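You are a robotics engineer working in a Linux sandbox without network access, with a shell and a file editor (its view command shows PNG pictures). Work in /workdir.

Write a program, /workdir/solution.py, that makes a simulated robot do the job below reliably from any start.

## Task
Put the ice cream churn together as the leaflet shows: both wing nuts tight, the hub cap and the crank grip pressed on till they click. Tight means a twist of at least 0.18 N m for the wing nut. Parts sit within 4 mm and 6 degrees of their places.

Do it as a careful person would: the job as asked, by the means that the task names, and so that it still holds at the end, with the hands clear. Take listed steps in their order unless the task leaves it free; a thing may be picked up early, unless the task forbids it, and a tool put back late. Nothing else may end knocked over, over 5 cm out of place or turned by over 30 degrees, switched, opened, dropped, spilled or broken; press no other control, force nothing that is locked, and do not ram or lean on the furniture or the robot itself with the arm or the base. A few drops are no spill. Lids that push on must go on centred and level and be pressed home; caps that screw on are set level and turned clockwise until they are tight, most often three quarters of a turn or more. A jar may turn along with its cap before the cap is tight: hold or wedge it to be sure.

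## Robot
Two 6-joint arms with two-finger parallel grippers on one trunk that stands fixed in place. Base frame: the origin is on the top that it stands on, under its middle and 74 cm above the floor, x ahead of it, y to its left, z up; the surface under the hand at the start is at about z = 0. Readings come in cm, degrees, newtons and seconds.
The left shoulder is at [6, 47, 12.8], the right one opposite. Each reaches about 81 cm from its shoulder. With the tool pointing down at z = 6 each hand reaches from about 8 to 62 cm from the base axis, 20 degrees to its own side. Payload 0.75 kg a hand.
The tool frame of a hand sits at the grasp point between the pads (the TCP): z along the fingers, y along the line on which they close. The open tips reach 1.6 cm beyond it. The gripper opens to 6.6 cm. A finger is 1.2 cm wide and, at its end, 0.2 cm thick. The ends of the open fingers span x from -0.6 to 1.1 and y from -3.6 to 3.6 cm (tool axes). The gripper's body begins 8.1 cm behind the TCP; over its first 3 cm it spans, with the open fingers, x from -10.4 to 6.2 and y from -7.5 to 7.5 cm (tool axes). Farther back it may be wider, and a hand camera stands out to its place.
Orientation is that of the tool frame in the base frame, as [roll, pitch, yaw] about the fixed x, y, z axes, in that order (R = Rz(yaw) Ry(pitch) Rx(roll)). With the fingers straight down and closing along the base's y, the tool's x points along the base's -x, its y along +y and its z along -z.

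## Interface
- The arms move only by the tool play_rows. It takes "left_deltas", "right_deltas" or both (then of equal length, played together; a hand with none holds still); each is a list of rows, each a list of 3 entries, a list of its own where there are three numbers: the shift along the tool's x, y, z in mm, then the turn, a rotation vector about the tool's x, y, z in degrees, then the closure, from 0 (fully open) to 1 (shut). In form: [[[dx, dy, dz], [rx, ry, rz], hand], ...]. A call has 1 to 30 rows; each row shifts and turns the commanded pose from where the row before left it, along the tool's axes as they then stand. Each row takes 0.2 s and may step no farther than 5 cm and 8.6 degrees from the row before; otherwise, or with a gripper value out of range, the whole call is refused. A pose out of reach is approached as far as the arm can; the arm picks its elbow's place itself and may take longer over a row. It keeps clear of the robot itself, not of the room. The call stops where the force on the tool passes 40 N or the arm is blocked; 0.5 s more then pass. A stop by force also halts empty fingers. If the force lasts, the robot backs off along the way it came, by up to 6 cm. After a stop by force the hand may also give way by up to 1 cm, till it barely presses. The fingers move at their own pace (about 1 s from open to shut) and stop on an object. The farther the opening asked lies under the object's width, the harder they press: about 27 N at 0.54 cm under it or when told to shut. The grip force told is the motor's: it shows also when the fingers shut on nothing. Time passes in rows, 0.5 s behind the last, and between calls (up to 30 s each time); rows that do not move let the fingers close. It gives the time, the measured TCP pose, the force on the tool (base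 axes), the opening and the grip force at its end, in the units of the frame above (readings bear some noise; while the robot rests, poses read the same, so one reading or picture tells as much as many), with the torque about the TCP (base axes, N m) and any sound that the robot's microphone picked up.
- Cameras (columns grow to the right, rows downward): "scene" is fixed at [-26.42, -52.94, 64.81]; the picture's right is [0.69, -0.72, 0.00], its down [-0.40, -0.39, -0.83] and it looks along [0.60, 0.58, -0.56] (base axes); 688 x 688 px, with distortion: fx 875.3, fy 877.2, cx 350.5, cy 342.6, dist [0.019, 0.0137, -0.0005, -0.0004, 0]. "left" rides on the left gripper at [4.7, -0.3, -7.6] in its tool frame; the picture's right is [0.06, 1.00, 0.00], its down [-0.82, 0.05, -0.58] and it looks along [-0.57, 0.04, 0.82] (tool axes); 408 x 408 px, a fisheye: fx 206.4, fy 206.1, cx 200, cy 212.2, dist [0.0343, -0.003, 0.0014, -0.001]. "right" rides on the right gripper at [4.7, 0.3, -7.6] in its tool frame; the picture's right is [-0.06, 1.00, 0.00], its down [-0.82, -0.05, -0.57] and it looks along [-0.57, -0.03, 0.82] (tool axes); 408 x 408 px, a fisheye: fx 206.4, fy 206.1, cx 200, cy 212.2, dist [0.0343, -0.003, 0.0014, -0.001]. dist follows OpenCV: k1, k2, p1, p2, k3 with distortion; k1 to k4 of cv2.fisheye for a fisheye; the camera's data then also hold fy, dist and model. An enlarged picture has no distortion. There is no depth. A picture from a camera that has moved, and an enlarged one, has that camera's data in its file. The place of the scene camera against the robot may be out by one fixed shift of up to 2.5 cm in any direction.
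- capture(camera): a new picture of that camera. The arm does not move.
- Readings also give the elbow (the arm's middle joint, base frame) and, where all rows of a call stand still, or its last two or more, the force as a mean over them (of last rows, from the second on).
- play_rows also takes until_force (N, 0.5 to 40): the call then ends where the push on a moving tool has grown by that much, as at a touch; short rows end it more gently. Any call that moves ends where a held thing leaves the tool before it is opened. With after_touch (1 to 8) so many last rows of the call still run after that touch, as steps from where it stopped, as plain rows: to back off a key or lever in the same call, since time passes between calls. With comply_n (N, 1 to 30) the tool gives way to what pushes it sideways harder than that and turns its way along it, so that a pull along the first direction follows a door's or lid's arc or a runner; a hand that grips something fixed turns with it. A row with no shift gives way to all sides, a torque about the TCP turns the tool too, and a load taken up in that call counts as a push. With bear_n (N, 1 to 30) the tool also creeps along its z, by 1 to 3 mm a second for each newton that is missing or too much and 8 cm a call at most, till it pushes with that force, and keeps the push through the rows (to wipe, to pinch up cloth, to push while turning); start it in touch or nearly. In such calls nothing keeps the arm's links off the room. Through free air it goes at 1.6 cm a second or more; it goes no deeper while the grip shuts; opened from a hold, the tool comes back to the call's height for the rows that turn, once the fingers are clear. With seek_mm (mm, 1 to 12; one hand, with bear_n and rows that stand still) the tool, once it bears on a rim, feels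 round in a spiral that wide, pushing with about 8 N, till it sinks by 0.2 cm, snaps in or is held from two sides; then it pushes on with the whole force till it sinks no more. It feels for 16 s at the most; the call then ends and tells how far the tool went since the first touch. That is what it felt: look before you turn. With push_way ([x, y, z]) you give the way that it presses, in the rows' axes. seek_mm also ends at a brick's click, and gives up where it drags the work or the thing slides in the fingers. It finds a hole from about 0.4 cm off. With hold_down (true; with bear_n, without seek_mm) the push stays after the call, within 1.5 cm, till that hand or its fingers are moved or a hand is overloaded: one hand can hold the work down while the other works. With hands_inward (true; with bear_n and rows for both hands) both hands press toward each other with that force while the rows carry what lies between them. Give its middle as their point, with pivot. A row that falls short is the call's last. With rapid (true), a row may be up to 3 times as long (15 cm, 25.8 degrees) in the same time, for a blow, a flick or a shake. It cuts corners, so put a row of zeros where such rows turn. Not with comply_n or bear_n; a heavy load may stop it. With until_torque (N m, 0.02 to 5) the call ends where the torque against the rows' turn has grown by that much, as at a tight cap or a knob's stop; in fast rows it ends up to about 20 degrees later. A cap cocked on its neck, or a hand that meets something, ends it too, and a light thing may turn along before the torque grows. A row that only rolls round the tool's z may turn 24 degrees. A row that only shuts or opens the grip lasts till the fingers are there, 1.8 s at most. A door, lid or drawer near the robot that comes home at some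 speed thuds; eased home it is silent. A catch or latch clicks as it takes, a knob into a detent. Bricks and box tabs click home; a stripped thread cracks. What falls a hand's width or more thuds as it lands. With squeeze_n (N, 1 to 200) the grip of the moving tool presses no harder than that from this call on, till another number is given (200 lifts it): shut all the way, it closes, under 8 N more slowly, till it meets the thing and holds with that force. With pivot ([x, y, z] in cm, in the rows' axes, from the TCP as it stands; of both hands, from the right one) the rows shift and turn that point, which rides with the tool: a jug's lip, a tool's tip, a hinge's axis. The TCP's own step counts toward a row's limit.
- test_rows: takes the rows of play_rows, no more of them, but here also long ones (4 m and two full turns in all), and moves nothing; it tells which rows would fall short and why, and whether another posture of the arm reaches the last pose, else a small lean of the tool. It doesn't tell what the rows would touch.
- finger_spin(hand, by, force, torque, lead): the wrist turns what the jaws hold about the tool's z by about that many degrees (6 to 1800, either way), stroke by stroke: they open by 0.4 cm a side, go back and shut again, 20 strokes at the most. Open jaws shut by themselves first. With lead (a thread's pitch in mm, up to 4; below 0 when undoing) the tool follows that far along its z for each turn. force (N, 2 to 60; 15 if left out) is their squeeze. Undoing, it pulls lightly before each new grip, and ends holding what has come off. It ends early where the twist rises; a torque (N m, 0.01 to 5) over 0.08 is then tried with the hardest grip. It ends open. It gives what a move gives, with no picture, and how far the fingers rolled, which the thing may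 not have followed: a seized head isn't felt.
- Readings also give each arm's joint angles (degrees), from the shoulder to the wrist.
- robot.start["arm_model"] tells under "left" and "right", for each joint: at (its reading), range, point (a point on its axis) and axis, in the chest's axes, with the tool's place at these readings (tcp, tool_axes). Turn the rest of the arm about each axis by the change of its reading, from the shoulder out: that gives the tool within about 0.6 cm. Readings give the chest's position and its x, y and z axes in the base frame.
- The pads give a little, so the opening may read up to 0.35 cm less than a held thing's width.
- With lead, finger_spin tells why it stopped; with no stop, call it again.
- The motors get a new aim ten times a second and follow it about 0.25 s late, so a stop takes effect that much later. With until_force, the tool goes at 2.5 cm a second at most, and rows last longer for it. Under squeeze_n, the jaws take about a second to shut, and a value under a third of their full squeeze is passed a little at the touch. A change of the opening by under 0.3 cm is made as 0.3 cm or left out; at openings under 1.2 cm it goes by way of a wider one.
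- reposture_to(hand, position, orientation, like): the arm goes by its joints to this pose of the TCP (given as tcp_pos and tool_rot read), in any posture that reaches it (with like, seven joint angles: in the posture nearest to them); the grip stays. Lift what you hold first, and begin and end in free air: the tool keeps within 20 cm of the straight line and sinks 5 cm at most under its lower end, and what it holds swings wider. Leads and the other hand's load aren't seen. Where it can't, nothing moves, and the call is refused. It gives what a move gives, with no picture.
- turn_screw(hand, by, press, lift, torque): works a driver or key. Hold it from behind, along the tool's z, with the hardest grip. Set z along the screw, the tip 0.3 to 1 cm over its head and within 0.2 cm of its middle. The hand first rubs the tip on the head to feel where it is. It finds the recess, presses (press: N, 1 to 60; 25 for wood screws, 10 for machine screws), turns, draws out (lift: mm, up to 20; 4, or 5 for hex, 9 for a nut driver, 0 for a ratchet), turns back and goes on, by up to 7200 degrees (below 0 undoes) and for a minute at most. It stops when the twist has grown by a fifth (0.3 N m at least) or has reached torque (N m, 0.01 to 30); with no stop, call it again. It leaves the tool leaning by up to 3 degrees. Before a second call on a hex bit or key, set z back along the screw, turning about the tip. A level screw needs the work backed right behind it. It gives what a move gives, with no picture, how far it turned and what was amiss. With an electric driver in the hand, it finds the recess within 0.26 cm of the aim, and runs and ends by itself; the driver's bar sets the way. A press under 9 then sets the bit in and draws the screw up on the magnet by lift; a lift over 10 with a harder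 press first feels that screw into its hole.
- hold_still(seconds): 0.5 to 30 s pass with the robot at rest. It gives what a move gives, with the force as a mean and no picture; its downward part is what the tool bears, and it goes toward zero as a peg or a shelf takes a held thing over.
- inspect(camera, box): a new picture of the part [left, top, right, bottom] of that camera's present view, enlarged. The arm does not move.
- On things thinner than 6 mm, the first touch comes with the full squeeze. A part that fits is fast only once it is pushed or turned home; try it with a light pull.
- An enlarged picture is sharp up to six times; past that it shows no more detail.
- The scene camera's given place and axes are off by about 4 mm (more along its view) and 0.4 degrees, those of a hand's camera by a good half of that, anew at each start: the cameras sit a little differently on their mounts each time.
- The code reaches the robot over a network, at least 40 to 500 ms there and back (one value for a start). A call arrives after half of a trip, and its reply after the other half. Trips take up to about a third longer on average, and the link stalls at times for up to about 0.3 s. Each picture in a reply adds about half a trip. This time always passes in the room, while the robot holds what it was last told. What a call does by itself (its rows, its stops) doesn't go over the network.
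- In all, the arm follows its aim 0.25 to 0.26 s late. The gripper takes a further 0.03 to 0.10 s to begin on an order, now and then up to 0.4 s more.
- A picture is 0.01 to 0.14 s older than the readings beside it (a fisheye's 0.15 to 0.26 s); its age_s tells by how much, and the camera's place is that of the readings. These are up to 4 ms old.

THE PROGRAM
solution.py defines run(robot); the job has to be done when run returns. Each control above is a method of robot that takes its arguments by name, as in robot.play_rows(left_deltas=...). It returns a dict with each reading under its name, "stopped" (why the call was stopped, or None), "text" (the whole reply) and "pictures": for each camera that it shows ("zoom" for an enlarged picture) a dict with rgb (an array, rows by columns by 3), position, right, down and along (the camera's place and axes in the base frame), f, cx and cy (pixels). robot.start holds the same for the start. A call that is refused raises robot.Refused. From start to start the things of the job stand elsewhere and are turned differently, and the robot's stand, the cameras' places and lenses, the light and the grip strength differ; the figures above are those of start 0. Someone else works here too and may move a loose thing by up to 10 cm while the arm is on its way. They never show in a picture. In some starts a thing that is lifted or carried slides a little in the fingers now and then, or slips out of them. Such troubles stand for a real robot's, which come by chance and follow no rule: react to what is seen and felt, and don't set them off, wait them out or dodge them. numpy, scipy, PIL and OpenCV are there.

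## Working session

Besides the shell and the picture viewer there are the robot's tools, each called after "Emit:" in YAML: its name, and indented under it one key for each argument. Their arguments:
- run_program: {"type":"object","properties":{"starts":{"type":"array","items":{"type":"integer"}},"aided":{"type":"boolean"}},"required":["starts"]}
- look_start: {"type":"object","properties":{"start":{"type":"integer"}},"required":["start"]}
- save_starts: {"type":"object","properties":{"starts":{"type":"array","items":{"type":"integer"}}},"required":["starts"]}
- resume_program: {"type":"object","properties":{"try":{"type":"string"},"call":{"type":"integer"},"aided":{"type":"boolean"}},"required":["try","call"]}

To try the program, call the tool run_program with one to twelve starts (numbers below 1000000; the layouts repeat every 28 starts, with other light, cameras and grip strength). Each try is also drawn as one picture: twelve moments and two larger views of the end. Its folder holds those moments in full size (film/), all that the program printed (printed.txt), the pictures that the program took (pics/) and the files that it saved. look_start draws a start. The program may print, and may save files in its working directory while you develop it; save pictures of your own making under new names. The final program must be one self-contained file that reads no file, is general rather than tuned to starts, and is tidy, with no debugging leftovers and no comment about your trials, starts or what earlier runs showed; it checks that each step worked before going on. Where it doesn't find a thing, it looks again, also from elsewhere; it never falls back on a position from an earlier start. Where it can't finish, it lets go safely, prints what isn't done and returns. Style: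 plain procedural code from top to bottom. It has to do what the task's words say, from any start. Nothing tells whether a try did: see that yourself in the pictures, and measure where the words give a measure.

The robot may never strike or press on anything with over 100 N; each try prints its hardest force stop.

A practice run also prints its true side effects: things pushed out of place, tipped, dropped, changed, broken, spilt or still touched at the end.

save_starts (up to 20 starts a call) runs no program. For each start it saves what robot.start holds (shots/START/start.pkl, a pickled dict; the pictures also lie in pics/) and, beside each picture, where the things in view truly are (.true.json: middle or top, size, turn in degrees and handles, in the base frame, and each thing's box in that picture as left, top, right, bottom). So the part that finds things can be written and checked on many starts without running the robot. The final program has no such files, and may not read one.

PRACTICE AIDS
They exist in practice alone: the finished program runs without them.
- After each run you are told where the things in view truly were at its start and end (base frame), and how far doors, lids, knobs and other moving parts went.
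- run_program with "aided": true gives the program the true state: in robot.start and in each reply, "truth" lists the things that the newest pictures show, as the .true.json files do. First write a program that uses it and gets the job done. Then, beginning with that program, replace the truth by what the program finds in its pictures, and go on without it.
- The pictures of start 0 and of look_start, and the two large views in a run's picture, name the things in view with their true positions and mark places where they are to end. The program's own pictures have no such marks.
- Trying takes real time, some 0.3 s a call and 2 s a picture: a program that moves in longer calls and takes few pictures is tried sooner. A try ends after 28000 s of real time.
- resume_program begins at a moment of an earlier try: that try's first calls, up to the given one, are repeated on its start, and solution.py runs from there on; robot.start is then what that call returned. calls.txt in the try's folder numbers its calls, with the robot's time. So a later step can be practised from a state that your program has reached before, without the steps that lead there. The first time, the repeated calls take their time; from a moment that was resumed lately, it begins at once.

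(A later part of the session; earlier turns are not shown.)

```bash
cd /workdir; cat parts/h_skills.py
```

```text
# ---------------------------------------------------------------- taking and setting down

def middle_of(name):
    return apply(place_of(name), MESHES[kind(name)]['middle'])


def landmarks(name=None):
    """Things besides the named one that help to place the cameras."""
    return [other for other in ('tub', 'block', 'bridge', 'crank')
            if other in frames and other != name and frames[other]['parent'] not in HANDS]


def watch_load(robot, hand, name):
    """Measures how a part sits in the fingers, between which it may have slid or swung. Gives whether it was seen."""
    if look(robot, hand, [name], apply(place_of(hand), (PAD_X, 0, 1)), 3.5)[name] >= MATCH:
        return True
    pads, down = grip_point(name), unit(place_of(hand)[2, :3] * (-1, 0, -1))
    slides = [pads @ ry(angle) @ shift(way * down) @ inv(pads) for angle in range(-40, 41, 10) for way in np.arange(0, 4, 0.5)]
    radius = 2 + MESHES[kind(name)]['radius']
    return any(catch_up(shoot(robot, camera, middle_of(name), radius), name, slides, 0.4, (4, 4, 10), pads) for camera in (hand, 'scene'))


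def check_hold(robot, hand, name):
    """Makes sure that a part is still held about as it was."""
    pads = grip_point(name)
    if not watch_load(robot, hand, name) or norm((grip_point(name) - pads)[:3, 3]) > 1:
        raise Setback('the %s has slid in the fingers' % name)


def check_ends(robot, hand, name):
    """The ends of the can, and of the cap, look much alike. Makes sure that the part does not lie end for end."""
    middle, T, gain = MESHES[name]['middle'], place_of(name), 0
    flip = shift(middle) @ rx(180) @ shift(-middle)
    for camera in (hand, 'scene'):
        for end in (0, 2):
            picture = shoot(robot, camera, apply(T, middle * end), 3.5)
            if picture is not None:
                gain += np.subtract(*[refined(picture, name, U, 0)[0] for U in (T @ flip, T)])
                say('  ends', camera, end, gain); debug_picture(picture, name, T)
    if gain > 0.06:
        relabel(name, flip)
        raise Setback('the %s lies the other way round' % name)


def lose(robot, hand, name):
    """A part is not where it was thought to be. It is looked for close by, or else forgotten."""
    middle = middle_of(name)
    if not catch_up(shoot(robot, hand), name, [np.eye(4)], (1, 1, 0.05), (0.3, 0.3, 8), inv(place_of(name)) @ shift(middle)):
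        forget(name)
        if kind(name) not in LARGE and middle[2] < 5:
            recognise(shoot(robot, hand, middle, 5), [name], middle * (1, 1, 0) + (0, 0, 0.5))
    raise Setback('the %s is not as it was' % name)


def take(robot, name, hand, same, grasp, width, anyhow):
    """Grips a part, lifts it and measures how it sits in the fingers."""
    def tool(back):
        T = levelled(name) @ grasp
        lowest = height_of(carried(T, finger_points(width)))
        to_table = lowest < 0.08 or (kind(name) == 'nut' and lean(place_of(name)) > 45 and lowest < 1)
        return T @ shift(0, 0, to_table * (lowest - 0.08) / -T[2, 2] - back)

    relabel(name, same)
    park(robot, other_hand(hand))
    set_opening(robot, hand, opening_for(width, 2.2))
    travel(robot, hand, joints_for(hand, tool(BACK_OFF))[0])
    for back in (BACK_OFF, 2.5):
        settle(robot, hand, tool(back), 0.4)
        if look(robot, hand, [name, *landmarks(name)], apply(tool(0), (PAD_X, 0, 1)), 3.5, back > 3)[name] < 0.5:
            lose(robot, hand, name)
        if back > 3 and name in ('can', 'cap') and (name in last_places or lean(place_of(name)) > 45):
            check_ends(robot, hand, name)
        set_opening(robot, hand, opening_for(width, 1.3))
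    settle(robot, hand, tool(0.6), 0.12)
    if wing_down(name):
        sink(robot, hand, lambda height: shift(0, 0, height) @ tool(0), 0.4)
        go_straight(robot, hand, place_of(hand))
    else:
        settle(robot, hand, tool(0), 0.12, tries=2)
    if norm(miss(hand, tool(0))) > 0.6:
        loosen(name, (0.5, 0.5, 0.5), 5)
        raise Setback('the hand does not get to the %s' % name)
    set_opening(robot, hand, 0)
    if not (0.5 if anyhow else width - 0.6) < arms[hand]['opening'] < width + 0.3:
        forget(name)
        raise Setback('the fingers missed the %s' % name)
    anchor = apply(inv(place_of(hand)) @ tool(0), (PAD_X, 0, 1))
    attach(name, hand)
    assume(name, hand, shift(0, -anchor[1], 0) @ frames[name]['pose'], (0.2, 0.04, 0.2), (2, 4, 3), inv(frames[name]['pose']) @ shift(anchor))
    if anyhow:
        loosen(name, 0.3, (3, 3, 20), grip_point(name))
    elif kind(name) == 'nut':
        loosen(name, 0, (0, 0, 10))
    _, _, seat, entry, _, _ = SEATS[kind(name)]
    lowest = height_of(carried(place_of(name), skin(name)))
    if lowest > 1.5 and 10 < lean(place_of(name)) < 50:
        go_straight(robot, hand, shift(0, 0, 0.5) @ leaning(place_of(name), 0) @ inv(frames[name]['pose']))
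    retreat(robot, hand, (0, 0, LIFT if lowest < 1.5 else max(seat + entry + 2 - lowest, 1)))
    say('  held', arms[hand]['opening'])
    check_hold(robot, hand, name)


def setting_costs(hand, name, poses, rise):
    """The cost of setting a part down in each of these poses, as it is now held."""
    tools = poses @ inv(frames[name]['pose'])
    costs = pose_costs(hand, tools, rise, opening_for(arms[hand]['opening'], 1.1), obstacles([name]), 0.7)
    return costs + np.abs(joints_for(hand, tools)[0] - arms[hand]['joints'])[:, 5] / 400


def choose_pose(hand, name, poses, rise):
    costs = setting_costs(hand, name, poses, rise)
    if not np.isfinite(costs.min()):
        raise Setback('the %s cannot be set down as it is held' % name)
    return costs.argmin()


def let_go(robot, hand, name, parent):
    go_straight(robot, hand, place_of(hand))
    attach(name, parent)
    loosen(name, 0.15, 2)
    set_opening(robot, hand, opening_for(arms[hand]['opening'], 1.3))
    retreat(robot, hand, -BACK_OFF * place_of(hand)[:3, 2])


def sink(robot, hand, tool, height):
    """Lowers the hand along tool(height) in short steps until something stops it. Gives the height reached."""
    pushes = []
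    while height > -0.5:
        height = max(height - 0.6, -0.05) if height > 0.1 else height - 0.25
        pushes.append(go_straight(robot, hand, tool(height), 0.3)[hand + '_mean force'][2])
        lag = miss(hand, tool(height))[2]
        say('   sink %.2f' % height, miss(hand, tool(height)), pushes[-1])
        if lag > (0.3 if height > 0 else 0.15) or (height < 0 and pushes[-1] > pushes[0] + 9):
            break
    return height + lag


def set_down(robot, hand, name, poses):
    """Sets a held part on the table in one of these poses."""
    def tool(height):
        return shift(0, 0, height) @ goal @ inv(frames[name]['pose'])

    goal = poses[choose_pose(hand, name, poses, LIFT)]
    travel(robot, hand, joints_for(hand, tool(LIFT))[0])
    if watch_load(robot, hand, name):
        settle(robot, hand, tool(1.5), 0.3)
        look(robot, hand, [name, *landmarks(name)], middle_of(name), 3.5)
        settle(robot, hand, tool(0.6), 0.2)
        sink(robot, hand, tool, 0.6)
    else:
        sink(robot, hand, tool, LIFT)
    let_go(robot, hand, name, None)
    assume_resting(name, settled(name, place_of(name)), 0.4, 10)
    look(robot, hand, [name, *landmarks(name)], middle_of(name), 3.5)


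# ---------------------------------------------------------------- putting parts on the tub

# For each kind: what it is first centred on and what at last, the height of its seat in the tub's frame,
# the height above that at which it enters, how true it must be there, and how high it may stay when let go.
SEATS = {'can': ('tub', 'tub', 1.8, 8.0, 0.3, 0.3), 'dasher': ('can', 'can', 2.18, 11.2, 0.12, 0.3),
         'lid': ('dasher', 'can', 12.74, 7.4, 0.12, 0.3), 'bridge': ('tub', 'tub', 15.62, 4.5, 0.2, 0.3),
         'bush': ('dasher', 'bridge', 15.8, 4.35, 0.12, 0.6), 'nut': ('tub', 'tub', 17.35, 0.2, 0.06, 0.33),
         'crank': ('dasher', 'dasher', 17.8, 2.35, 0.08, 0.45), 'cap': ('dasher', 'dasher', 19.3, 0.85, 0.08, 0.45),
         'grip': ('crank', 'crank', 18.5, 2.05, 0.08, 1.5)}
# Where a part does not go in, the loose one beneath it may have been knocked askew and is looked for anew.
BENEATH = {'dasher': 'can', 'lid': 'dasher', 'bridge': 'lid', 'bush': 'bridge', 'cap': 'crank'}


def fitted():
    return [name for name in PARTS if name in frames and frames[name]['parent'] == 'tub']


def seats_for(name, centre):
    """The poses in the tub's frame that a part may take, centred on another part."""
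    sort, height = kind(name), SEATS[kind(name)][2]
    if sort == 'nut':
        taken = [frames[other]['pose'][0, 3] for other in fitted() if kind(other) == 'nut' and other != name]
        return np.vstack([shift(x, 0, height) @ equal_frames('bush') for x in (STUD_X, -STUD_X) if all(x * t < 0 for t in taken)])
    T = inv(place_of('tub')) @ place_of(centre)
    if sort == 'grip':
        return T @ shift(CRANK_THROW, 0, 0.7) @ equal_frames(name)
    x, y, _ = apply(T, (0, 0, {'can': 11.5, 'dasher': 17.5}.get(centre, 0)))
    return shift(x, y, height) @ (rz(np.array([0, 180])) if sort == 'crank' else equal_frames(name))


def off_seat(name):
    """A part's pose as seen from the nearest of its seats."""
    offs = inv(seats_for(name, SEATS[kind(name)][1])) @ inv(place_of('tub')) @ place_of(name)
    return min(offs, key=lambda T: norm(T[:3, 3]) + norm(turn_of(T)) / 100)


def watch_tub(robot):
    """Measures the tub with the scene camera, allowing for a push. If it has been moved far, finds it anew."""
    loosen('tub', (0.25, 0.25, 0), (0, 0, 2))
    picture = shoot(robot, 'scene', middle_of('tub'), 13)
    plain = study(picture, ['tub']).get('tub')
    if plain is None:
        return
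    pushed = measure(picture, 'tub', max(plain, MATCH) + 0.04, ('tub', (1.3, 1.3, 0), (0, 0, 9))) or 0
    if pushed > plain + 0.04: say('  tub pushed', plain, pushed)  # dev
    if plain < MATCH and pushed < MATCH + 0.04:
        picture = shoot(robot, 'scene', middle_of('tub'), 24)
        score, T = best_guess(picture, 'tub', [middle_of('tub')], 11)
        say('  tub anew', score)
        if score > MATCH + 0.05:
            T = max(T @ equal_frames('tub'), key=lambda U: U[:3, 0] @ place_of('tub')[:3, 0])
            assume_resting('tub', settled('tub', T), 1.5, 5)
            measure(picture, 'tub')


def crank_axis(name):
    """The upright axis that the crank swings round, in a part's frame."""
    return inv(place_of(name)) @ shift(place_of('crank')[:3, 3])


def follow_crank(picture, name):
    """Finds the crank, or the grip on it, anew if it has swung round. Gives how well it then matches."""
    axis = crank_axis(name)
    return catch_up(picture, name, axis @ rz(np.arange(0, 360, 7.5)) @ inv(axis), (0.05, 0.05, 0.1), (1, 1, 5), axis)


def look_at_churn(robot, hand, name, height=0.0):
    """Measures a part together with the tub and the parts that show on it. Gives how well the part matched."""
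    watch_tub(robot)
    for other in fitted():
        loose = other in ('dasher', 'crank', 'bridge')
        loosen(other, (0.03, 0.03, 0.02), (0.1, 0.1, 2) if loose else 0.1)
    shown = [other for other in fitted() if other not in ('can', 'lid') or 'bridge' not in fitted()]
    pointer = 'grip' if 'grip' in fitted() else 'crank'
    if pointer == 'grip':
        loosen('grip', 0, (0, 0, 2), crank_axis('grip'))
    scores = look(robot, hand, sorted({name, *landmarks(), *shown}), apply(place_of(name), (0, 0, height)), 3.5)
    for camera in (hand, 'scene'):
        if pointer in fitted() and scores[pointer] < MATCH:
            scores[pointer] = follow_crank(shoot(robot, camera, place_of('crank')[:3, 3] + (0, 0, 1.5), 8), pointer)
    if pointer == 'grip':
        # On its pin, the grip shows better than the crank itself where that points.
        hub = frames['crank']['pose'][:3, 3]
        throw = (frames['grip']['pose'][:3, 3] - hub) * (1, 1, 0)
        if abs(norm(throw) - CRANK_THROW) < 0.6:
            assume('crank', 'tub', shift(hub) @ rz(heading(throw)) @ ry(2.5), 0.02, 0.3)
    return scores[name]


def shows(robot, hand, name):
    """Is a part on the churn to be seen about where it is believed to be?"""
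    height = MESHES[kind(name)]['points'][:, 2].max() - 0.8
    if look_at_churn(robot, hand, name, height) >= MATCH:
        return True
    loosen(name, (0.25, 0.25, 0.7), 6)
    find_turn(shoot(robot, hand, middle_of(name), 3.5), name)
    return look_at_churn(robot, hand, name, height) >= MATCH


def seated(name):
    off = off_seat(name)
    say('  seated?', name, off[:3, 3], 'lean %.1f' % lean(off), 'turn %.1f' % heading(off[:3, 0]))
    return norm(off[:2, 3]) < 0.6 and off[2, 3] < SEATS[kind(name)][5] + 0.2 and lean(off) < 12


def confirm(robot, hand, name):
    """Makes sure that a part is on its seat. One that has clicked is never taken for lost or loose."""
    if not shows(robot, hand, name):
        if name not in latched:
            forget(name)
        raise Setback('the %s is not to be seen on its seat' % name)
    if not seated(name) and name not in latched:
        attach(name, None)
        raise Setback('the %s is not on its seat' % name)


def line_up(robot, hand, tool, height, within, points):
    """Comes down to just above a height in small steps, anew until the points on the tool arrive true."""
    for last in (False, False, True):
        for above in (0.9, 0.6, 0.35):
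            step_to(robot, hand, tool(height + above), 0.5)
        say('   lined', miss(hand, tool(height + 0.35), points))
        if last or norm(miss(hand, tool(height + 0.35), points)[:2]) < within:
            return
        step_to(robot, hand, tool(height + 1.3), 0.5)


def feel_round(robot, hand, tool, height, radius, swing):
    """Rubs a part that has caught on an edge round in a spiral, out and back, with a light push."""
    t = np.linspace(0, 1, 28)
    r = radius * np.minimum((t / 0.75) ** 0.7, (1 - t) / 0.25)
    way = [tool(height - 0.05, shift(x, y, 0) @ rz(a)) for x, y, a in zip(r * np.cos(22 * t), r * np.sin(22 * t), swing * np.sin(9.4 * t))]
    follow(robot, hand, [joints_for(hand, T)[0] for T in way], (0, 0, -4))
    say('   felt round', height, '->', height + miss(hand, tool(height))[2])
    return height + miss(hand, tool(height))[2]


def push_down(robot, hand, forces):
    """Pushes straight down, harder and harder, until it clicks."""
    T, aim, push = place_of(hand), np.zeros(3), 0
    downward = joints_for(hand, shift(0, 0, -0.3) @ T)[0] - arms[hand]['joints']
    for force in forces:
        if 'click' in heard or push > 31:
            return
        aim = np.r_[np.clip(aim - 0.4 * miss(hand, T), -0.5, 0.5)[:2], min(miss(hand, T)[2], 0) - 0.05]
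        command = command_for(hand, joints_for(hand, shift(aim) @ T)[0], downward, (0, 0, -force))
        push = send(robot, hand, [command] * 3)[hand + '_mean force'][2]
        say('   press', force, miss(hand, T), push)


def put_on(robot, hand, name):
    """Carries a held part to the tub, lowers it to its seat and lets go."""
    def tool(height, nudge=np.eye(4)):
        entry, seat = seats_for(name, guide)[k], seats_for(name, base)[k]
        T = between(seat, entry, [np.clip((height - 1.1) / 0.6, 0, 1)])[0] @ shift(0, 0, height) @ nudge
        return place_of('tub') @ T @ inv(frames[name]['pose'])

    guide, base, _, height, within, highest = SEATS[kind(name)]
    watch_tub(robot)
    k = choose_pose(hand, name, place_of('tub') @ seats_for(name, base), height + 2)
    if name == 'bridge':
        # From right above, the bridge hides the tub from the hand's camera.
        beside = tool(height + 2) @ shift(0, np.array([8, -8]), 0)
        travel(robot, hand, joints_for(hand, beside[reach_room(hand, beside).argmax()])[0])
        look_at_churn(robot, hand, name)
    # The dasher can slide far down and still be held, so it arrives with more room under it.
    above = max(rise for rise in (2, 3, 4, 5) if rise == 2 or (name == 'dasher' and reach_room(hand, tool(height + rise)) > 1))
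    travel(robot, hand, joints_for(hand, tool(height + above))[0])
    if above > 2:
        check_hold(robot, hand, name)
    for _ in range(5):
        for _ in range(2):
            settle(robot, hand, tool(height + 1.2), 0.2, tries=3)
            if look_at_churn(robot, hand, name) < MATCH:
                check_hold(robot, hand, name)
            if norm(miss(hand, tool(height + 1.2))) < 0.3:
                break
        holes = [(STUD_X, 0, 0), (-STUD_X, 0, 0)] if name == 'bridge' else [(0, 0, 0)]
        line_up(robot, hand, tool, height, within, apply(frames[name]['pose'], holes))
        height, within = sink(robot, hand, tool, height + 0.35), 0.08
        if kind(name) == 'nut':
            look_at_churn(robot, hand, name)
            say('  nut held', off_seat(name)[:3, 3]); against_truth([name], 'tub')
            if norm(off_seat(name)[:2, 3]) < 0.17 and off_seat(name)[2, 3] < highest:
                break
            height = SEATS['nut'][3]
            step_to(robot, hand, shift(0, 0, 1.2) @ place_of(hand), 0.5)
            continue
        while height > highest:
            caught, height = height, feel_round(robot, hand, tool, height, 0.22, {'crank': 8, 'bridge': 1}.get(name, 0))
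            if height > caught - 0.2:
                break
            height = sink(robot, hand, tool, height)
        say('  stopped at', height); against_truth([name], 'tub')
        if height < highest:
            break
    else:
        if name in BENEATH:
            forget(BENEATH[name])
        raise Setback('the %s does not go in' % name)
    if name == 'bush':
        push_down(robot, hand, range(4, 23, 3))
    if name == 'crank':
        # A swing to either side, as wide as the square's play, lines the dasher up as well.
        follow(robot, hand, [joints_for(hand, tool(height + 0.05, rz(angle)))[0] for angle in (3, 5, 5, 5, 0, -5, -5, -5, -2, 0)])
    let_go(robot, hand, name, 'tub')
    if name == 'crank':
        loosen(name, 0, (0, 4, 0))
    confirm(robot, hand, name)


# ---------------------------------------------------------------- working with the fingertips

TIP_X = 0.4


def tip_at(point, stance, roll, back=0.0, x=TIP_X):
    """The tool's pose with its fingertips at a point; a stance is the bearing and the tilt of the tool."""
    return shift(point) @ pointing(*stance) @ rz(roll) @ shift(-x, 0, -1.6 - back)


def choose_stance(name, point, sweeps, opening):
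    """The hand, the stance and the first roll of the sweep that leave the most room."""
    options = [(hand, (heading(point - SHOULDER[hand]) + off, tilt), rolls) for hand in HANDS
               for tilt in (0, 6, 12, 18, 24) for off in range(-90, 91, 45) for rolls in sweeps]
    boxes, costs = obstacles([name]), []
    for hand, stance, rolls in options:
        ways = np.stack([tip_at(point, stance, rolls, back) for back in (0, 3)], 1)
        costs.append(awkwardness(hand, ways, opening, boxes).max() + (stance[1] / 12) ** 2 + norm(point - SHOULDER[hand]) / 40)
    if not np.isfinite(min(costs)):
        raise Setback('no hand gets at the %s' % name)
    hand, stance, rolls = options[np.argmin(costs)]
    return hand, stance, rolls[0]


def press_home(robot, name):
    """Presses a part from above with the shut fingers until it clicks."""
    def tool(height):
        return tip_at(apply(place_of(name), (0, 0, top)) + (0, 0, height), stance, roll)

    top = MESHES[name]['points'][:, 2].max()
    hand, stance, roll = choose_stance(name, apply(place_of(name), (0, 0, top)), np.array([[-90], [90]]), 0)
    say('stance', hand, stance, roll)
    park(robot, other_hand(hand))
    set_opening(robot, hand, 4.8)
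    travel(robot, hand, joints_for(hand, tool(3))[0])
    settle(robot, hand, tool(1.8), 0.2, tries=3)
    confirm(robot, hand, name)
    set_opening(robot, hand, 0.2)
    settle(robot, hand, tool(0.6), 0.1)
    sink(robot, hand, tool, 0.6)
    push_down(robot, hand, range(4, 43, 2))
    if 'click' in heard:
        latched.add(name)
    step_to(robot, hand, shift(0, 0, 1.0) @ place_of(hand), 0.3)
    retreat(robot, hand, (0, 0, 1.7))
    set_opening(robot, hand, 4.8)
    heard.clear()
    for other in {name, 'grip'} & set(fitted()):
        loosen(other, (0.2, 0.2, 0.4), 3)
    confirm(robot, hand, name)
    say('pressed', latched, off_seat(name)[:3, 3], frames[name]['pose'][:3, 3], lean(frames[name]['pose'])); against_truth([name, 'crank', 'grip'], 'tub')
    if name == 'cap' and 'grip' in latched and lean(frames['grip']['pose']) < 4.8:
        # A cap that was levered off may have sprung back by itself: it then bears the whole push and holds the crank level.
        latched.add(name)
    if name not in latched:
        raise Setback('the %s has not clicked' % name)


def trim_crank(robot):
    """Leads the crank by its grip until it lies along the bridge."""
    def tool(back):
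        return tip_at(apply(place_of('grip'), (0, 0, 2.2)), stance, roll, back)

    for _ in range(8):
        say('trim', heading(off_seat('crank')[:3, 0]))
        if abs(heading(off_seat('crank')[:3, 0])) < 2.5:
            return
        hand, stance, roll = choose_stance('grip', middle_of('grip'), np.arange(-90, 91, 15)[:, None], 4.2)
        park(robot, other_hand(hand))
        set_opening(robot, hand, 4.2)
        travel(robot, hand, joints_for(hand, tool(5))[0])
        settle(robot, hand, tool(3), 0.2, tries=3)
        confirm(robot, hand, 'grip')
        settle(robot, hand, tool(0), 0.1)
        set_opening(robot, hand, 2.3)
        swing, axis = rz(np.clip(-heading(off_seat('crank')[:3, 0]), -22, 22)), crank_axis('grip')
        relabel('grip', axis @ swing @ inv(axis))
        loosen('grip', (0.2, 0.2, 0.05), 1)
        settle(robot, hand, tool(0), 0.05, tries=3)
        set_opening(robot, hand, 4.2)
        retreat(robot, hand, -3 * place_of(hand)[:3, 2])
        confirm(robot, hand, 'grip')
        against_truth(['crank', 'dasher', 'tub'])
    if abs(heading(off_seat('crank')[:3, 0])) > 5:
        raise Setback('the crank does not stay along the bridge')


# The half-open fingers straddle a nut's hub and drive its wings like a fork.
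FORK_OPENING, CLEAR_OPENING, FORK_PLAY, STROKE = 2.15, 5.3, 43, 230
NUT_SEAT, PITCH, TIGHT = 16.8, 0.1, 0.32


def screw_down(robot, name):
    """Turns a nut that sits on its stud until it is tight: in swift strokes of the last joint while it runs free,
    then in short steps with both fingers bearing evenly on the wings."""
    def fork(roll, back=0.0, x=TIP_X):
        return tip_at(apply(place_of(name), (0, 0, 0.6 + stance[1] / 50)), stance, roll, back, x)

    def roll_of(frame):
        return heading((inv(fork(0)) @ place_of(frame))[:3, 0])

    def across():
        return first - 15 + (roll_of(name) - first + 15) % 180

    sweeps = np.array([[-145], [-115], [-85]]) + np.linspace(0, STROKE + 10, 9)
    hand, stance, first = choose_stance(name, apply(place_of(name), (0, 0, 0.9)), sweeps, CLEAR_OPENING)
    say('stance', hand, stance, first)
    park(robot, other_hand(hand))
    set_opening(robot, hand, CLEAR_OPENING)
    travel(robot, hand, joints_for(hand, fork(across(), 3))[0])
    settle(robot, hand, fork(across(), 1.3), 0.2, tries=3)
    confirm(robot, hand, name)
    free = True
    for stroke in range(28):
        free = free and frames[name]['pose'][2, 3] > NUT_SEAT + 0.15
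        begin, torque, x = across(), 0.0, 0 if free else TIP_X
        roll_by(robot, hand, begin - roll_of(hand), 22)
        settle(robot, hand, fork(begin, 0, x), 0.15, [(x, 0, 1.6)], tries=3)
        say('    fork', miss(hand, fork(begin, 0, x), [(x, 0, 1.6)]), 'free', free, 'begin %.0f' % begin)
        set_opening(robot, hand, FORK_OPENING)
        stopped = not free or roll_by(robot, hand, first + STROKE - begin, 20 if stroke else 9, until_torque=0.15)['stopped']
        while stopped and torque < TIGHT and roll_of(hand) < first + STROKE + (15 if torque > 0.1 else -5):
            step = max(np.clip((TIGHT - torque) / 0.016, 3, 18), begin + FORK_PLAY - 10 - roll_of(hand))
            reply = go_straight(robot, hand, fork(roll_of(hand) + step), 2.5)
            torque = -np.dot(reply[hand + '_torque'], place_of(hand)[:3, 2])
            if torque > 0.08: say('    more', roll_of(hand), torque)  # dev
        turned = max(roll_of(hand) - begin - FORK_PLAY, 0)
        relabel(name, shift(0, 0, -turned * PITCH / 360) @ rz(-turned))
        loosen(name, (0.01, 0.01, 0.02), (0.2, 0.2, 8))
        set_opening(robot, hand, CLEAR_OPENING)
        watch_tub(robot)
        picture = shoot(robot, hand, middle_of(name), 3.5)
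        study(picture, ['bridge'])
        was = place_of(name)  # dev
        find_turn(picture, name)
        if (study(picture, [name]).get(name) or 0) < MATCH:
            confirm(robot, hand, name)
        say('  nut z %.2f' % frames[name]['pose'][2, 3], 'coasted %.0f' % wrap(heading((inv(was) @ place_of(name))[:3, 0]), 180)); against_truth([name], 'tub')
        if torque >= TIGHT and frames[name]['pose'][2, 3] < NUT_SEAT + 0.25:
            return retreat(robot, hand, -4 * place_of(hand)[:3, 2])
    raise Setback('the %s does not get tight' % name)
```

```bash
cd /workdir; cat parts/i_job.py; cat parts/b_models.py
```

```text
# ---------------------------------------------------------------- the job

ATTEMPTS = 12


def over_tub(T):
    return 'tub' in frames and norm((T - place_of('tub'))[:2, 3]) < 13


def draw_back(robot, hand):
    """Takes a hand that is down among things straight up, along its fingers first if it is empty."""
    load = held_by(hand)
    if not load and place_of(hand)[2, 3] < (26 if over_tub(place_of(hand)) else 16):
        set_opening(robot, hand, min(max(arms[hand]['opening'] + 1.0, 3.0), FULL_OPENING))
        retreat(robot, hand, -2.5 * place_of(hand)[:3, 2])
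    lowest = height_of(carried(place_of(load), skin(load))) if load else place_of(hand)[2, 3] - 2
    rise = (22 if over_tub(place_of(hand)) else 6) - lowest
    if rise > 1:
        retreat(robot, hand, (0, 0, rise))


def empty_hands(robot):
    """After a setback: lifts the hands clear and sets down what they still hold, at worst just as it hangs."""
    for hand in HANDS:
        name = held_by(hand)
        if name:
            send(robot, hand, [arms[hand]['command']])
            say('  opening', arms[hand]['opening'])
            if arms[hand]['opening'] < 0.2:
                forget(name)
        draw_back(robot, hand)
        if held_by(hand):
            loosen(name, (0.3, 0.05, 0.3), (2, 8, 4), grip_point(name))
            watch_load(robot, hand, name)
            rests = RESTS[kind(name)] + aslant(name)
            poses = np.vstack([T @ equal_frames(name) for T in table_poses(name, rests)])
            if not np.isfinite(setting_costs(hand, name, poses, LIFT).min()):
                poses = np.array(table_poses(name, [on_table(name, pose(place_of(name)))]))
            set_down(robot, hand, name, poses)


def churn_pictures(robot, name, point):
    """Pictures of a point on the churn from the scene camera and from two places of the hands, well back from it."""
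    def picture_by(camera):
        picture = shoot(robot, camera, point, 5 + MESHES[kind(name)]['radius'])
        return [picture] if picture and sight(picture, name) else []

    for hand in HANDS:
        park(robot, hand)
    watch_tub(robot)
    options = []
    for hand in HANDS:
        bearings, tilts = [a.ravel() for a in np.meshgrid(heading(point - SHOULDER[hand]) + np.arange(-90, 91, 15), (30, 40, 50))]
        tools = shift(point) @ pointing(bearings, tilts) @ shift(2, 0, -8 - MESHES[kind(name)]['radius'])
        costs = awkwardness(hand, np.stack([tools, tools], 1), FULL_OPENING, obstacles() + lost_things()) + chance.random(len(tools))
        options += [(cost, hand, bearing, T) for cost, bearing, T in zip(costs, bearings, tools) if np.isfinite(cost)]
    pictures = picture_by('scene')
    while options and len(pictures) < 3:
        _, hand, bearing, T = min(options, key=lambda option: option[0])
        options = [option for option in options if abs(wrap(option[2] - bearing)) > 50]
        park(robot, other_hand(hand))
        set_opening(robot, hand, FULL_OPENING)
        travel(robot, hand, joints_for(hand, T)[0])
        look(robot, hand, landmarks(), middle_of('tub'), 10, scene=False)
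        pictures += picture_by(hand)
    return pictures


def find_on_churn(robot, name):
    """Looks whether a part that was lost over the tub has come to rest on the churn, on its seat or askew."""
    _, base, _, entry, _, _ = SEATS[kind(name)]
    was = last_places[name]
    seat = min(place_of('tub') @ seats_for(name, base), key=lambda T: norm((T - was)[:3, 3]) + norm(turn_of(inv(T) @ was)) / 100)
    pictures = churn_pictures(robot, name, apply(seat, MESHES[kind(name)]['middle']) + (0, 0, entry / 2))
    above_seat = shift(0, 0, chance.uniform(0, entry + 1, 100)) @ seat @ rz(chance.uniform(0, SYMMETRY[kind(name)], 100))
    anyhow = scattered(name, seat[:3, 3] * (1, 1, 0) + (0, 0, 14), (5, 5, 4), 200)
    score, T = free_fit(pictures, name, [*above_seat, *anyhow, *[seat] * 10])
    say('  on churn?', name, score, (inv(seat) @ T)[:3, 3], lean(T)); against_truth([name]); [debug_picture(p, name, T) for p in pictures]
    assume(name, 'tub', inv(place_of('tub')) @ T, 0.25, 3)
    if score > 0.45 and norm(off_seat(name)[:3, 3]) < 1 and lean(T) < 12:
        point = T[:3, 3] * (1, 1, 0) + (0, 0, 24)
        hand, stance, roll = choose_stance(name, point, np.array([[-90], [0], [90]]), FULL_OPENING)
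        park(robot, other_hand(hand))
        set_opening(robot, hand, FULL_OPENING)
        travel(robot, hand, joints_for(hand, tip_at(point, stance, roll))[0])
        confirm(robot, hand, name)
    elif score > 0.65:
        attach(name, None)
    else:
        del frames[name]


def find_again(robot, name):
    """Looks for a lost part, beginning where it was last seen, and for any other that it has knocked aside."""
    was = last_places.get(name, shift(MIDDLE))
    if over_tub(was) and height_of(carried(was, skin(name))) > 1.5:
        find_on_churn(robot, name)
    for hand in HANDS:
        park(robot, hand)
    for other in PARTS:
        if other in frames and frames[other]['parent'] is None and other != name:
            picture = shoot(robot, 'scene', middle_of(other), MESHES[kind(other)]['radius'] + 3)
            if (study(picture, [other]).get(other) or 1) < 0.42:
                forget(other)
    if missing(PARTS):
        find(robot, missing(PARTS), was[:3, 3])
    if name not in frames and not find(robot, [name], was[:3, 3], askew=[name]):
        raise Setback('the %s is nowhere to be seen' % name)


def bring(robot, name, jitter):
    """Brings a part to its seat, by way of the table if need be."""
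    _, base, _, height, _, _ = SEATS[kind(name)]
    for _ in range(6):
        plan = plan_move(name, place_of('tub') @ seats_for(name, base), height + 2, jitter)
        hand, same, grasp, width, stops = plan or plan_pinch(name, jitter)
        say('plan', name, hand, 'tilt %.0f' % deg(np.arctan2(-grasp[2, 0], -grasp[2, 2])), None if stops is None else (stops[0][:3, 3], int(lean(stops[0]))), 'at', apply(grasp, (PAD_X, 0, 1)), '' if plan else 'PINCH')
        take(robot, name, hand, same, grasp, width, anyhow=not plan)
        if stops is None:
            return put_on(robot, hand, name)
        set_down(robot, hand, name, stops)
    raise Setback('the %s does not get any nearer to its place' % name)


def do_step(robot, name):
    """Fits one part and makes it fast. After a setback it clears up, looks again and tries anew."""
    heard.clear()
    for attempt in range(ATTEMPTS):
        try:
            if attempt:
                empty_hands(robot)
            if name in BENEATH and BENEATH[name] not in fitted() and not do_step(robot, BENEATH[name]):
                return False
            if name not in frames:
                find_again(robot, name)
            if name not in fitted():
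                bring(robot, name, attempt / 2)
                checkpoint(name + ' on')
            if kind(name) == 'nut':
                screw_down(robot, name)
            if name in ('cap', 'grip') and name not in latched:
                press_home(robot, name)
            if name == 'grip':
                if 'cap' not in frames:
                    find_again(robot, 'cap')
                if 'cap' not in fitted():
                    bring(robot, 'cap', attempt / 2)
                if 'cap' not in latched:
                    press_home(robot, 'cap')
                trim_crank(robot)
            checkpoint(name + ' done'); against_truth([name], 'tub')
            return True
        except (Setback, robot.Refused) as trouble:
            print('Setback with the %s: %s.' % (name, trouble))
    return False


def stand_clear(robot):
    for _ in range(3):
        try:
            empty_hands(robot)
            for hand in HANDS:
                park(robot, hand)
            return
        except (Setback, robot.Refused) as trouble:
            print('Setback in standing clear: %s.' % trouble)


def run(robot):
    begin_belief(robot.start)
    begin_motion(robot)
    try:
        survey(robot)
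    except (Setback, robot.Refused) as trouble:
        print('Setback in looking round: %s.' % trouble)
    left = list(PARTS)
    while left and 'tub' in frames and do_step(robot, left[0]):
        left.pop(0)
    stand_clear(robot)
    print('Not done: %s.' % ', '.join(left) if left else 'The churn is together.')


# ---------------------------------------------------------------- meshes, for the edges that a camera sees

def circle(r, x=0.0, n=32):
    t = np.arange(n) * 2 * np.pi / n
    return r * (1 + (np.pi / n) ** 2 / 3) * np.stack([np.cos(t), np.sin(t)], 1) + [x, 0]


def slab(hx, hy, r=0.0, x=0.0, y=0.0):
    """The outline of a rectangle of these half sizes, with corners of radius r."""
    n = 6 if r else 1
    t = np.concatenate([np.linspace(0, np.pi / 2, n) + i * np.pi / 2 for i in range(4)])
    corners = np.repeat([[1, 1], [-1, 1], [-1, -1], [1, -1]], n, 0) * [hx - r, hy - r]
    return corners + r * np.stack([np.cos(t), np.sin(t)], 1) + [x, y]


def level(outline, z):
    return np.column_stack([outline, np.full(len(outline), z)])


def loft(rings, hides=True):
    """A skin over rings of points. Each edge names its two points and its two faces."""
    rings = np.array(rings, float)
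    a = np.arange(rings.shape[0] * rings.shape[1]).reshape(rings.shape[:2])
    b = np.roll(a, -1, 1)
    faces = np.stack([a[:-1], b[:-1], b[1:], a[1:]], -1).reshape(-1, 4)
    edges = np.vstack([np.stack([a[1:-1], b[1:-1], a[:-2], a[1:-1]], -1).reshape(-1, 4),
                       np.stack([a[:-1], a[1:], a[:-1], np.roll(a[:-1], 1, 1)], -1).reshape(-1, 4)])
    return dict(points=rings.reshape(-1, 3), faces=faces, edges=edges, hides=np.full(len(faces), hides))


def capped(rings):
    ends = [ring.mean(0) + (ring - ring.mean(0)) * 1e-3 for ring in (rings[0], rings[-1])]
    return loft([ends[0], *rings, ends[1]])


def lathe(*profile, x=0.0, n=32):
    return loft([level(circle(max(r, 1e-3), x, n), z) for r, z in profile])


def prism(outline, z0, z1):
    return capped([level(outline, z0), level(outline, z1)])


def hole(outline, z0, z1):
    wider = outline + (outline - outline.mean(0)) * 0.05
    return loft([level(wider, z1), level(outline, z1), level(outline, z0), level(wider, z0)], hides=False)


def moved(piece, T):
    return dict(piece, points=apply(T, piece['points']))


def mesh(*pieces):
    first_point = np.cumsum([0] + [len(p['points']) for p in pieces])
    first_face = np.cumsum([0] + [len(p['faces']) for p in pieces])
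    V = np.vstack([p['points'] for p in pieces])
    F = np.vstack([p['faces'] + i for p, i in zip(pieces, first_point)])
    E = np.vstack([p['edges'] + [i, i, j, j] for p, i, j in zip(pieces, first_point, first_face)])
    N = unit(1e6 * np.cross(V[F[:, 2]] - V[F[:, 0]], V[F[:, 3]] - V[F[:, 1]]))
    middle = (V.min(0) + V.max(0)) / 2
    return dict(points=V, faces=F, edges=E, normals=N, offsets=(N * V[F].mean(1)).sum(1),
                hides=np.concatenate([p['hides'] for p in pieces]), sharp=(N[E[:, 2]] * N[E[:, 3]]).sum(1) < 0.91,
                middle=middle, radius=norm(V - middle).max())


# ---------------------------------------------------------------- the parts; each has its origin under its axis

STUD_X, STUD_TOP, CRANK_THROW, LEAFLET_SLOPE = 8.2, 17.56, 5.0, 60.0
WING = np.array([(0.74, 0.17), (1.19, 0.32), (1.78, 1.11), (1.77, 1.69), (1.49, 1.93), (1.12, 1.78), (0.68, 0.98)])
PADDLE = (prism(slab(0.355, 0.2, x=2.175), 0, 9.07), prism(slab(0.71, 0.2, x=1.11), 0, 0.78),
          prism(slab(0.71, 0.2, x=1.11), 8.1, 8.9))
MESHES = {
    'tub': mesh(lathe((0, 0.1), (6.58, 0.1), (6.58, 1.05), (5.72, 1.05), (5.86, 2.78), (5.89, 2.78), (5.97, 3.78),
                      (5.94, 3.78), (6.24, 7.6), (6.27, 7.6), (6.35, 8.6), (6.32, 8.6), (6.4, 9.68), (5.52, 9.68),
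                      (4.8, 1.05), (0, 1.05), n=48),
                lathe((4.32, 1.2), (4.32, 3.12), (3.5, 3.12), (3.1, 1.9), (3.1, 1.2)),
                *[prism(slab(0.88, 1.05, 0.2, x), 0.3, 15.38) for x in (STUD_X, -STUD_X)],
                *[lathe((0.3, 15.38), (0.3, 17.41), (0.18, STUD_TOP), (0, STUD_TOP), x=x, n=16) for x in (STUD_X, -STUD_X)]),
    'can': mesh(lathe((0, 0), (2.74, 0), (2.945, 0.2), (2.945, 11.52), (2.71, 11.52), (2.71, 0.3), (0, 0.3), n=48)),
    'dasher': mesh(lathe((0, 0), (0.5, 0), (0.5, 15.48), (0, 15.48), n=24), prism(slab(0.34, 0.34), 15.48, 16.85),
                   lathe((0.3, 16.85), (0.3, 17.85), (0.22, 17.95), (0, 17.95), n=16),
                   *[moved(piece, rz(a)) for piece in PADDLE for a in (0, 90, 180, 270)]),
    'lid': mesh(lathe((0.54, 0.1), (0.54, 0), (2.52, 0), (2.52, 0.6), (3.0, 0.6), (3.0, 0.91), (1.2, 0.91), (1.2, 2.19),
                      (0.54, 2.19), (0.54, 0.1), n=40)),
    'bridge': mesh(prism(slab(9.585, 1.683, 0.81), 0, 1.08), hole(circle(1.0), 0, 1.08),
                   *[hole(circle(0.365, x, 24), 0, 1.08) for x in (STUD_X, -STUD_X)]),
    'bush': mesh(lathe((0.6, 0.1), (0.6, 0), (0.91, 0), (0.91, 1.0), (1.342, 1.0), (1.342, 2.01), (0.6, 2.01), (0.6, 0.1))),
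    'nut': mesh(lathe((0.41, 0.1), (0.41, 0), (0.78, 0), (0.78, 1.0), (0.41, 1.0), (0.41, 0.1)),
                *[moved(prism(WING, -0.19, 0.19), rz(a) @ rx(90)) for a in (0, 180)]),
    'crank': mesh(lathe((0, 0), (1.187, 0), (1.187, 1.35), (0, 1.35)), hole(slab(0.376, 0.376), 0, 1.35),
                  prism(slab(2.86, 0.72, 0.719, 2.86), 0, 0.7),
                  lathe((0.4, 0.7), (0.4, 2.66), (0.32, 2.74), (0, 2.74), x=CRANK_THROW, n=24)),
    'cap': mesh(lathe((0, 0.9), (0.34, 0.9), (0.34, 0), (0.942, 0), (0.942, 1.39), (0.6, 1.69), (0, 1.69))),
    'grip': mesh(lathe((0, 1.5), (0.42, 1.5), (0.42, 0), (1.05, 0), (1.055, 2.12), (1.3, 3.0), (1.2, 3.7), (0.7, 4.1), (0, 4.1))),
    'block': mesh(prism(slab(8.5, 4.0, 0.3), 0, 2.4)),
    'leaflet': mesh(moved(prism(slab(21, 15.0, y=15.0), -0.3, 0), rx(LEAFLET_SLOPE))),
}

# The room that each takes up, as rounded boxes: x of the middle, half length, half width, corner radius, bottom, top.
BOXES = {
    'tub': [(0, 6.5, 6.5, 6.5, 0, 9.7), *[(x, 0.9, 1.05, 0.2, 0, 15.4) for x in (STUD_X, -STUD_X)],
            *[(x, 0.3, 0.3, 0.3, 15.4, STUD_TOP) for x in (STUD_X, -STUD_X)]],
    'can': [(0, 2.95, 2.95, 2.95, 0, 11.55)],
    'dasher': [(0, 2.55, 2.55, 2.55, 0, 9.1), (0, 0.5, 0.5, 0.5, 9.1, 17.95)],
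    'lid': [(0, 3, 3, 3, 0, 0.91), (0, 1.2, 1.2, 1.2, 0.91, 2.2)],
    'bridge': [(0, 9.6, 1.7, 0.8, 0, 1.08)],
    'bush': [(0, 1.35, 1.35, 1.35, 0, 2.0)],
    'nut': [(0, 0.78, 0.78, 0.78, 0, 1.0), (0, 1.78, 0.2, 0.1, 0.5, 1.93)],
    'crank': [(0, 1.19, 1.19, 1.19, 0, 1.35), (2.86, 2.86, 0.72, 0.7, 0, 0.7), (CRANK_THROW, 0.4, 0.4, 0.4, 0.7, 2.75)],
    'cap': [(0, 0.95, 0.95, 0.95, 0, 1.7)],
    'grip': [(0, 1.05, 1.05, 1.05, 0, 2.3), (0, 1.3, 1.3, 1.3, 2.3, 4.1)],
    'block': [(0, 8.5, 4.0, 0.3, 0, 2.4)],
}
ROUND = ('can', 'lid', 'bush', 'cap', 'grip')
# The turn about its axis after which each looks the same.
SYMMETRY = {'tub': 180, 'block': 180, 'leaflet': 360, 'dasher': 90, 'bridge': 180, 'nut': 180, 'crank': 360, **dict.fromkeys(ROUND, 15)}
# The tilts about its x axis at which each can rest, the upright one first.
RESTING_TILTS = {'tub': (0,), 'block': (0,), 'leaflet': (0,), 'can': (0, 90, 180), 'dasher': (0, 90), 'lid': (0, 180), 'bridge': (0,),
                 'bush': (0, 90, 67, 180), 'nut': (0, 90, 122, 180), 'crank': (0,), 'cap': (0, 90, 180), 'grip': (0, 85)}


def kind(name):
    return name.split()[-1]


def on_its_side(T):
    return abs(T[2, 2]) < 0.7


def on_table(name, T):
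    """The pose, raised or lowered until the part touches the table."""
    return shift(0, 0, -apply(T, MESHES[kind(name)]['points'])[:, 2].min()) @ T


# On its side, the dasher lies on two of its paddles.
RESTS = {name: [on_table(name, rx(tilt) @ rz(tilt / 2 * (name == 'dasher')) @ shift(-MESHES[name]['middle'])) for tilt in tilts]
         for name, tilts in RESTING_TILTS.items()}


# ---------------------------------------------------------------- the hands

# Sections of a finger in the tool's frame: z, its span in x, and its span in y beyond half the opening.
FINGER = np.array([(-7.4, -2.6, 1.9, 0.55, 3.2), (-5.4, -2.5, 2.5, 0.45, 3.5), (-4.1, -2.1, 2.8, 0.4, 3.5),
                   (-3.2, -1.65, 1.86, 0.38, 2.18), (-1.4, -0.98, 1.5, 0.18, 1.35), (1.6, -0.14, 0.9, 0.0, 0.02)])
# Balls (x, y, z, radius) that cover the rail, the camera, its unused twin mount and the wrist; and the mast.
HAND_BALLS = np.array([(x, y, -9.4, 2.0) for x in (-1.2, 1.2) for y in np.linspace(-6, 6, 7)]
                      + [(5.1, 0, -8.6, 1.6), (3.4, 0, -10.2, 1.6), (-9.2, 1, -11.2, 3.3), (-9.2, -1, -11.2, 3.3),
                         (-5, 0, -12, 2.5), (0, 0, -12.8, 3.6), (0, 0, -16.5, 3.9), (0, 0, -20, 4.6)])
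MAST_BALLS = np.array([(-0.22 * z, 0, z, 5.3 if z < 8 else 2.8) for z in np.arange(1.0, 70, 3)])
CAMERA_MOUNT = {'left': shift(4.717, -0.285, -7.548) @ turn([-28.072, -26.426, 83.634]),
                'right': shift(4.694, 0.29, -7.531) @ turn([-26.864, -28.53, 90.214])}


def finger_rings(opening, side, sections=FINGER, fat=0.0):
    return [level(slab((x1 - x0) / 2 + fat, (y1 - y0) / 2 + fat, 0, (x0 + x1) / 2, side * (opening + y0 + y1) / 2), z)
            for z, x0, x1, y0, y1 in sections]


def finger_mesh(opening, fat=0.0):
    return mesh(*[capped(finger_rings(opening, side, fat=fat)) for side in (1, -1)])


def fingertip_mesh(opening):
    return mesh(*[loft(finger_rings(opening, side, FINGER[-3:])) for side in (1, -1)],
                *[capped(finger_rings(opening, side, FINGER[[-1, -1]] + [[-0.02, 0, 0, 0, 0], [0] * 5])) for side in (1, -1)])


def finger_points(opening):
    heights = (1.6, 1.1, 0.5, -0.3, -1.4, -2.4, -3.4, -4.5, -5.6, -6.6)
    sections = np.array([np.interp(heights, FINGER[:, 0], column) for column in FINGER.T]).T
    corners = np.array([ring for side in (1, -1) for ring in finger_rings(opening, side, sections)])
    return level(np.concatenate([corners, (corners + np.roll(corners, 1, 1)) / 2]).reshape(-1, 3), 0)


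def hand_balls(opening):
    return np.vstack([finger_points(opening), HAND_BALLS])


def arm_balls(hand, q):
    """Balls along the upper arm and the forearm, in the base frame."""
    _, shoulder, elbow, wrist = [F[..., None, :3, 3] for F in links(hand, q)[:4]]
    t = np.linspace(0, 1, 8)[:-1, None]
    middles = np.concatenate([shoulder + (elbow - shoulder) * t, elbow + (wrist - elbow) * t], -2)
    radii = np.array([5, 4.5, 4.5, 5, 5.5, 6.5, 7, 6.5, 5, 4.3, 4.3, 4, 3.7, 3.7])[:, None]
    return np.concatenate([middles, np.broadcast_to(radii, middles.shape[:-1] + (1,))], -1)


def carried(T, balls):
    """The balls, moved by a pose or by each of a stack of poses."""
    middles = balls[:, :3] @ np.swapaxes(T[..., :3, :3], -1, -2) + T[..., None, :3, 3]
    return np.concatenate([middles, np.broadcast_to(balls[:, 3:], middles.shape[:-1] + (1,))], -1)
```

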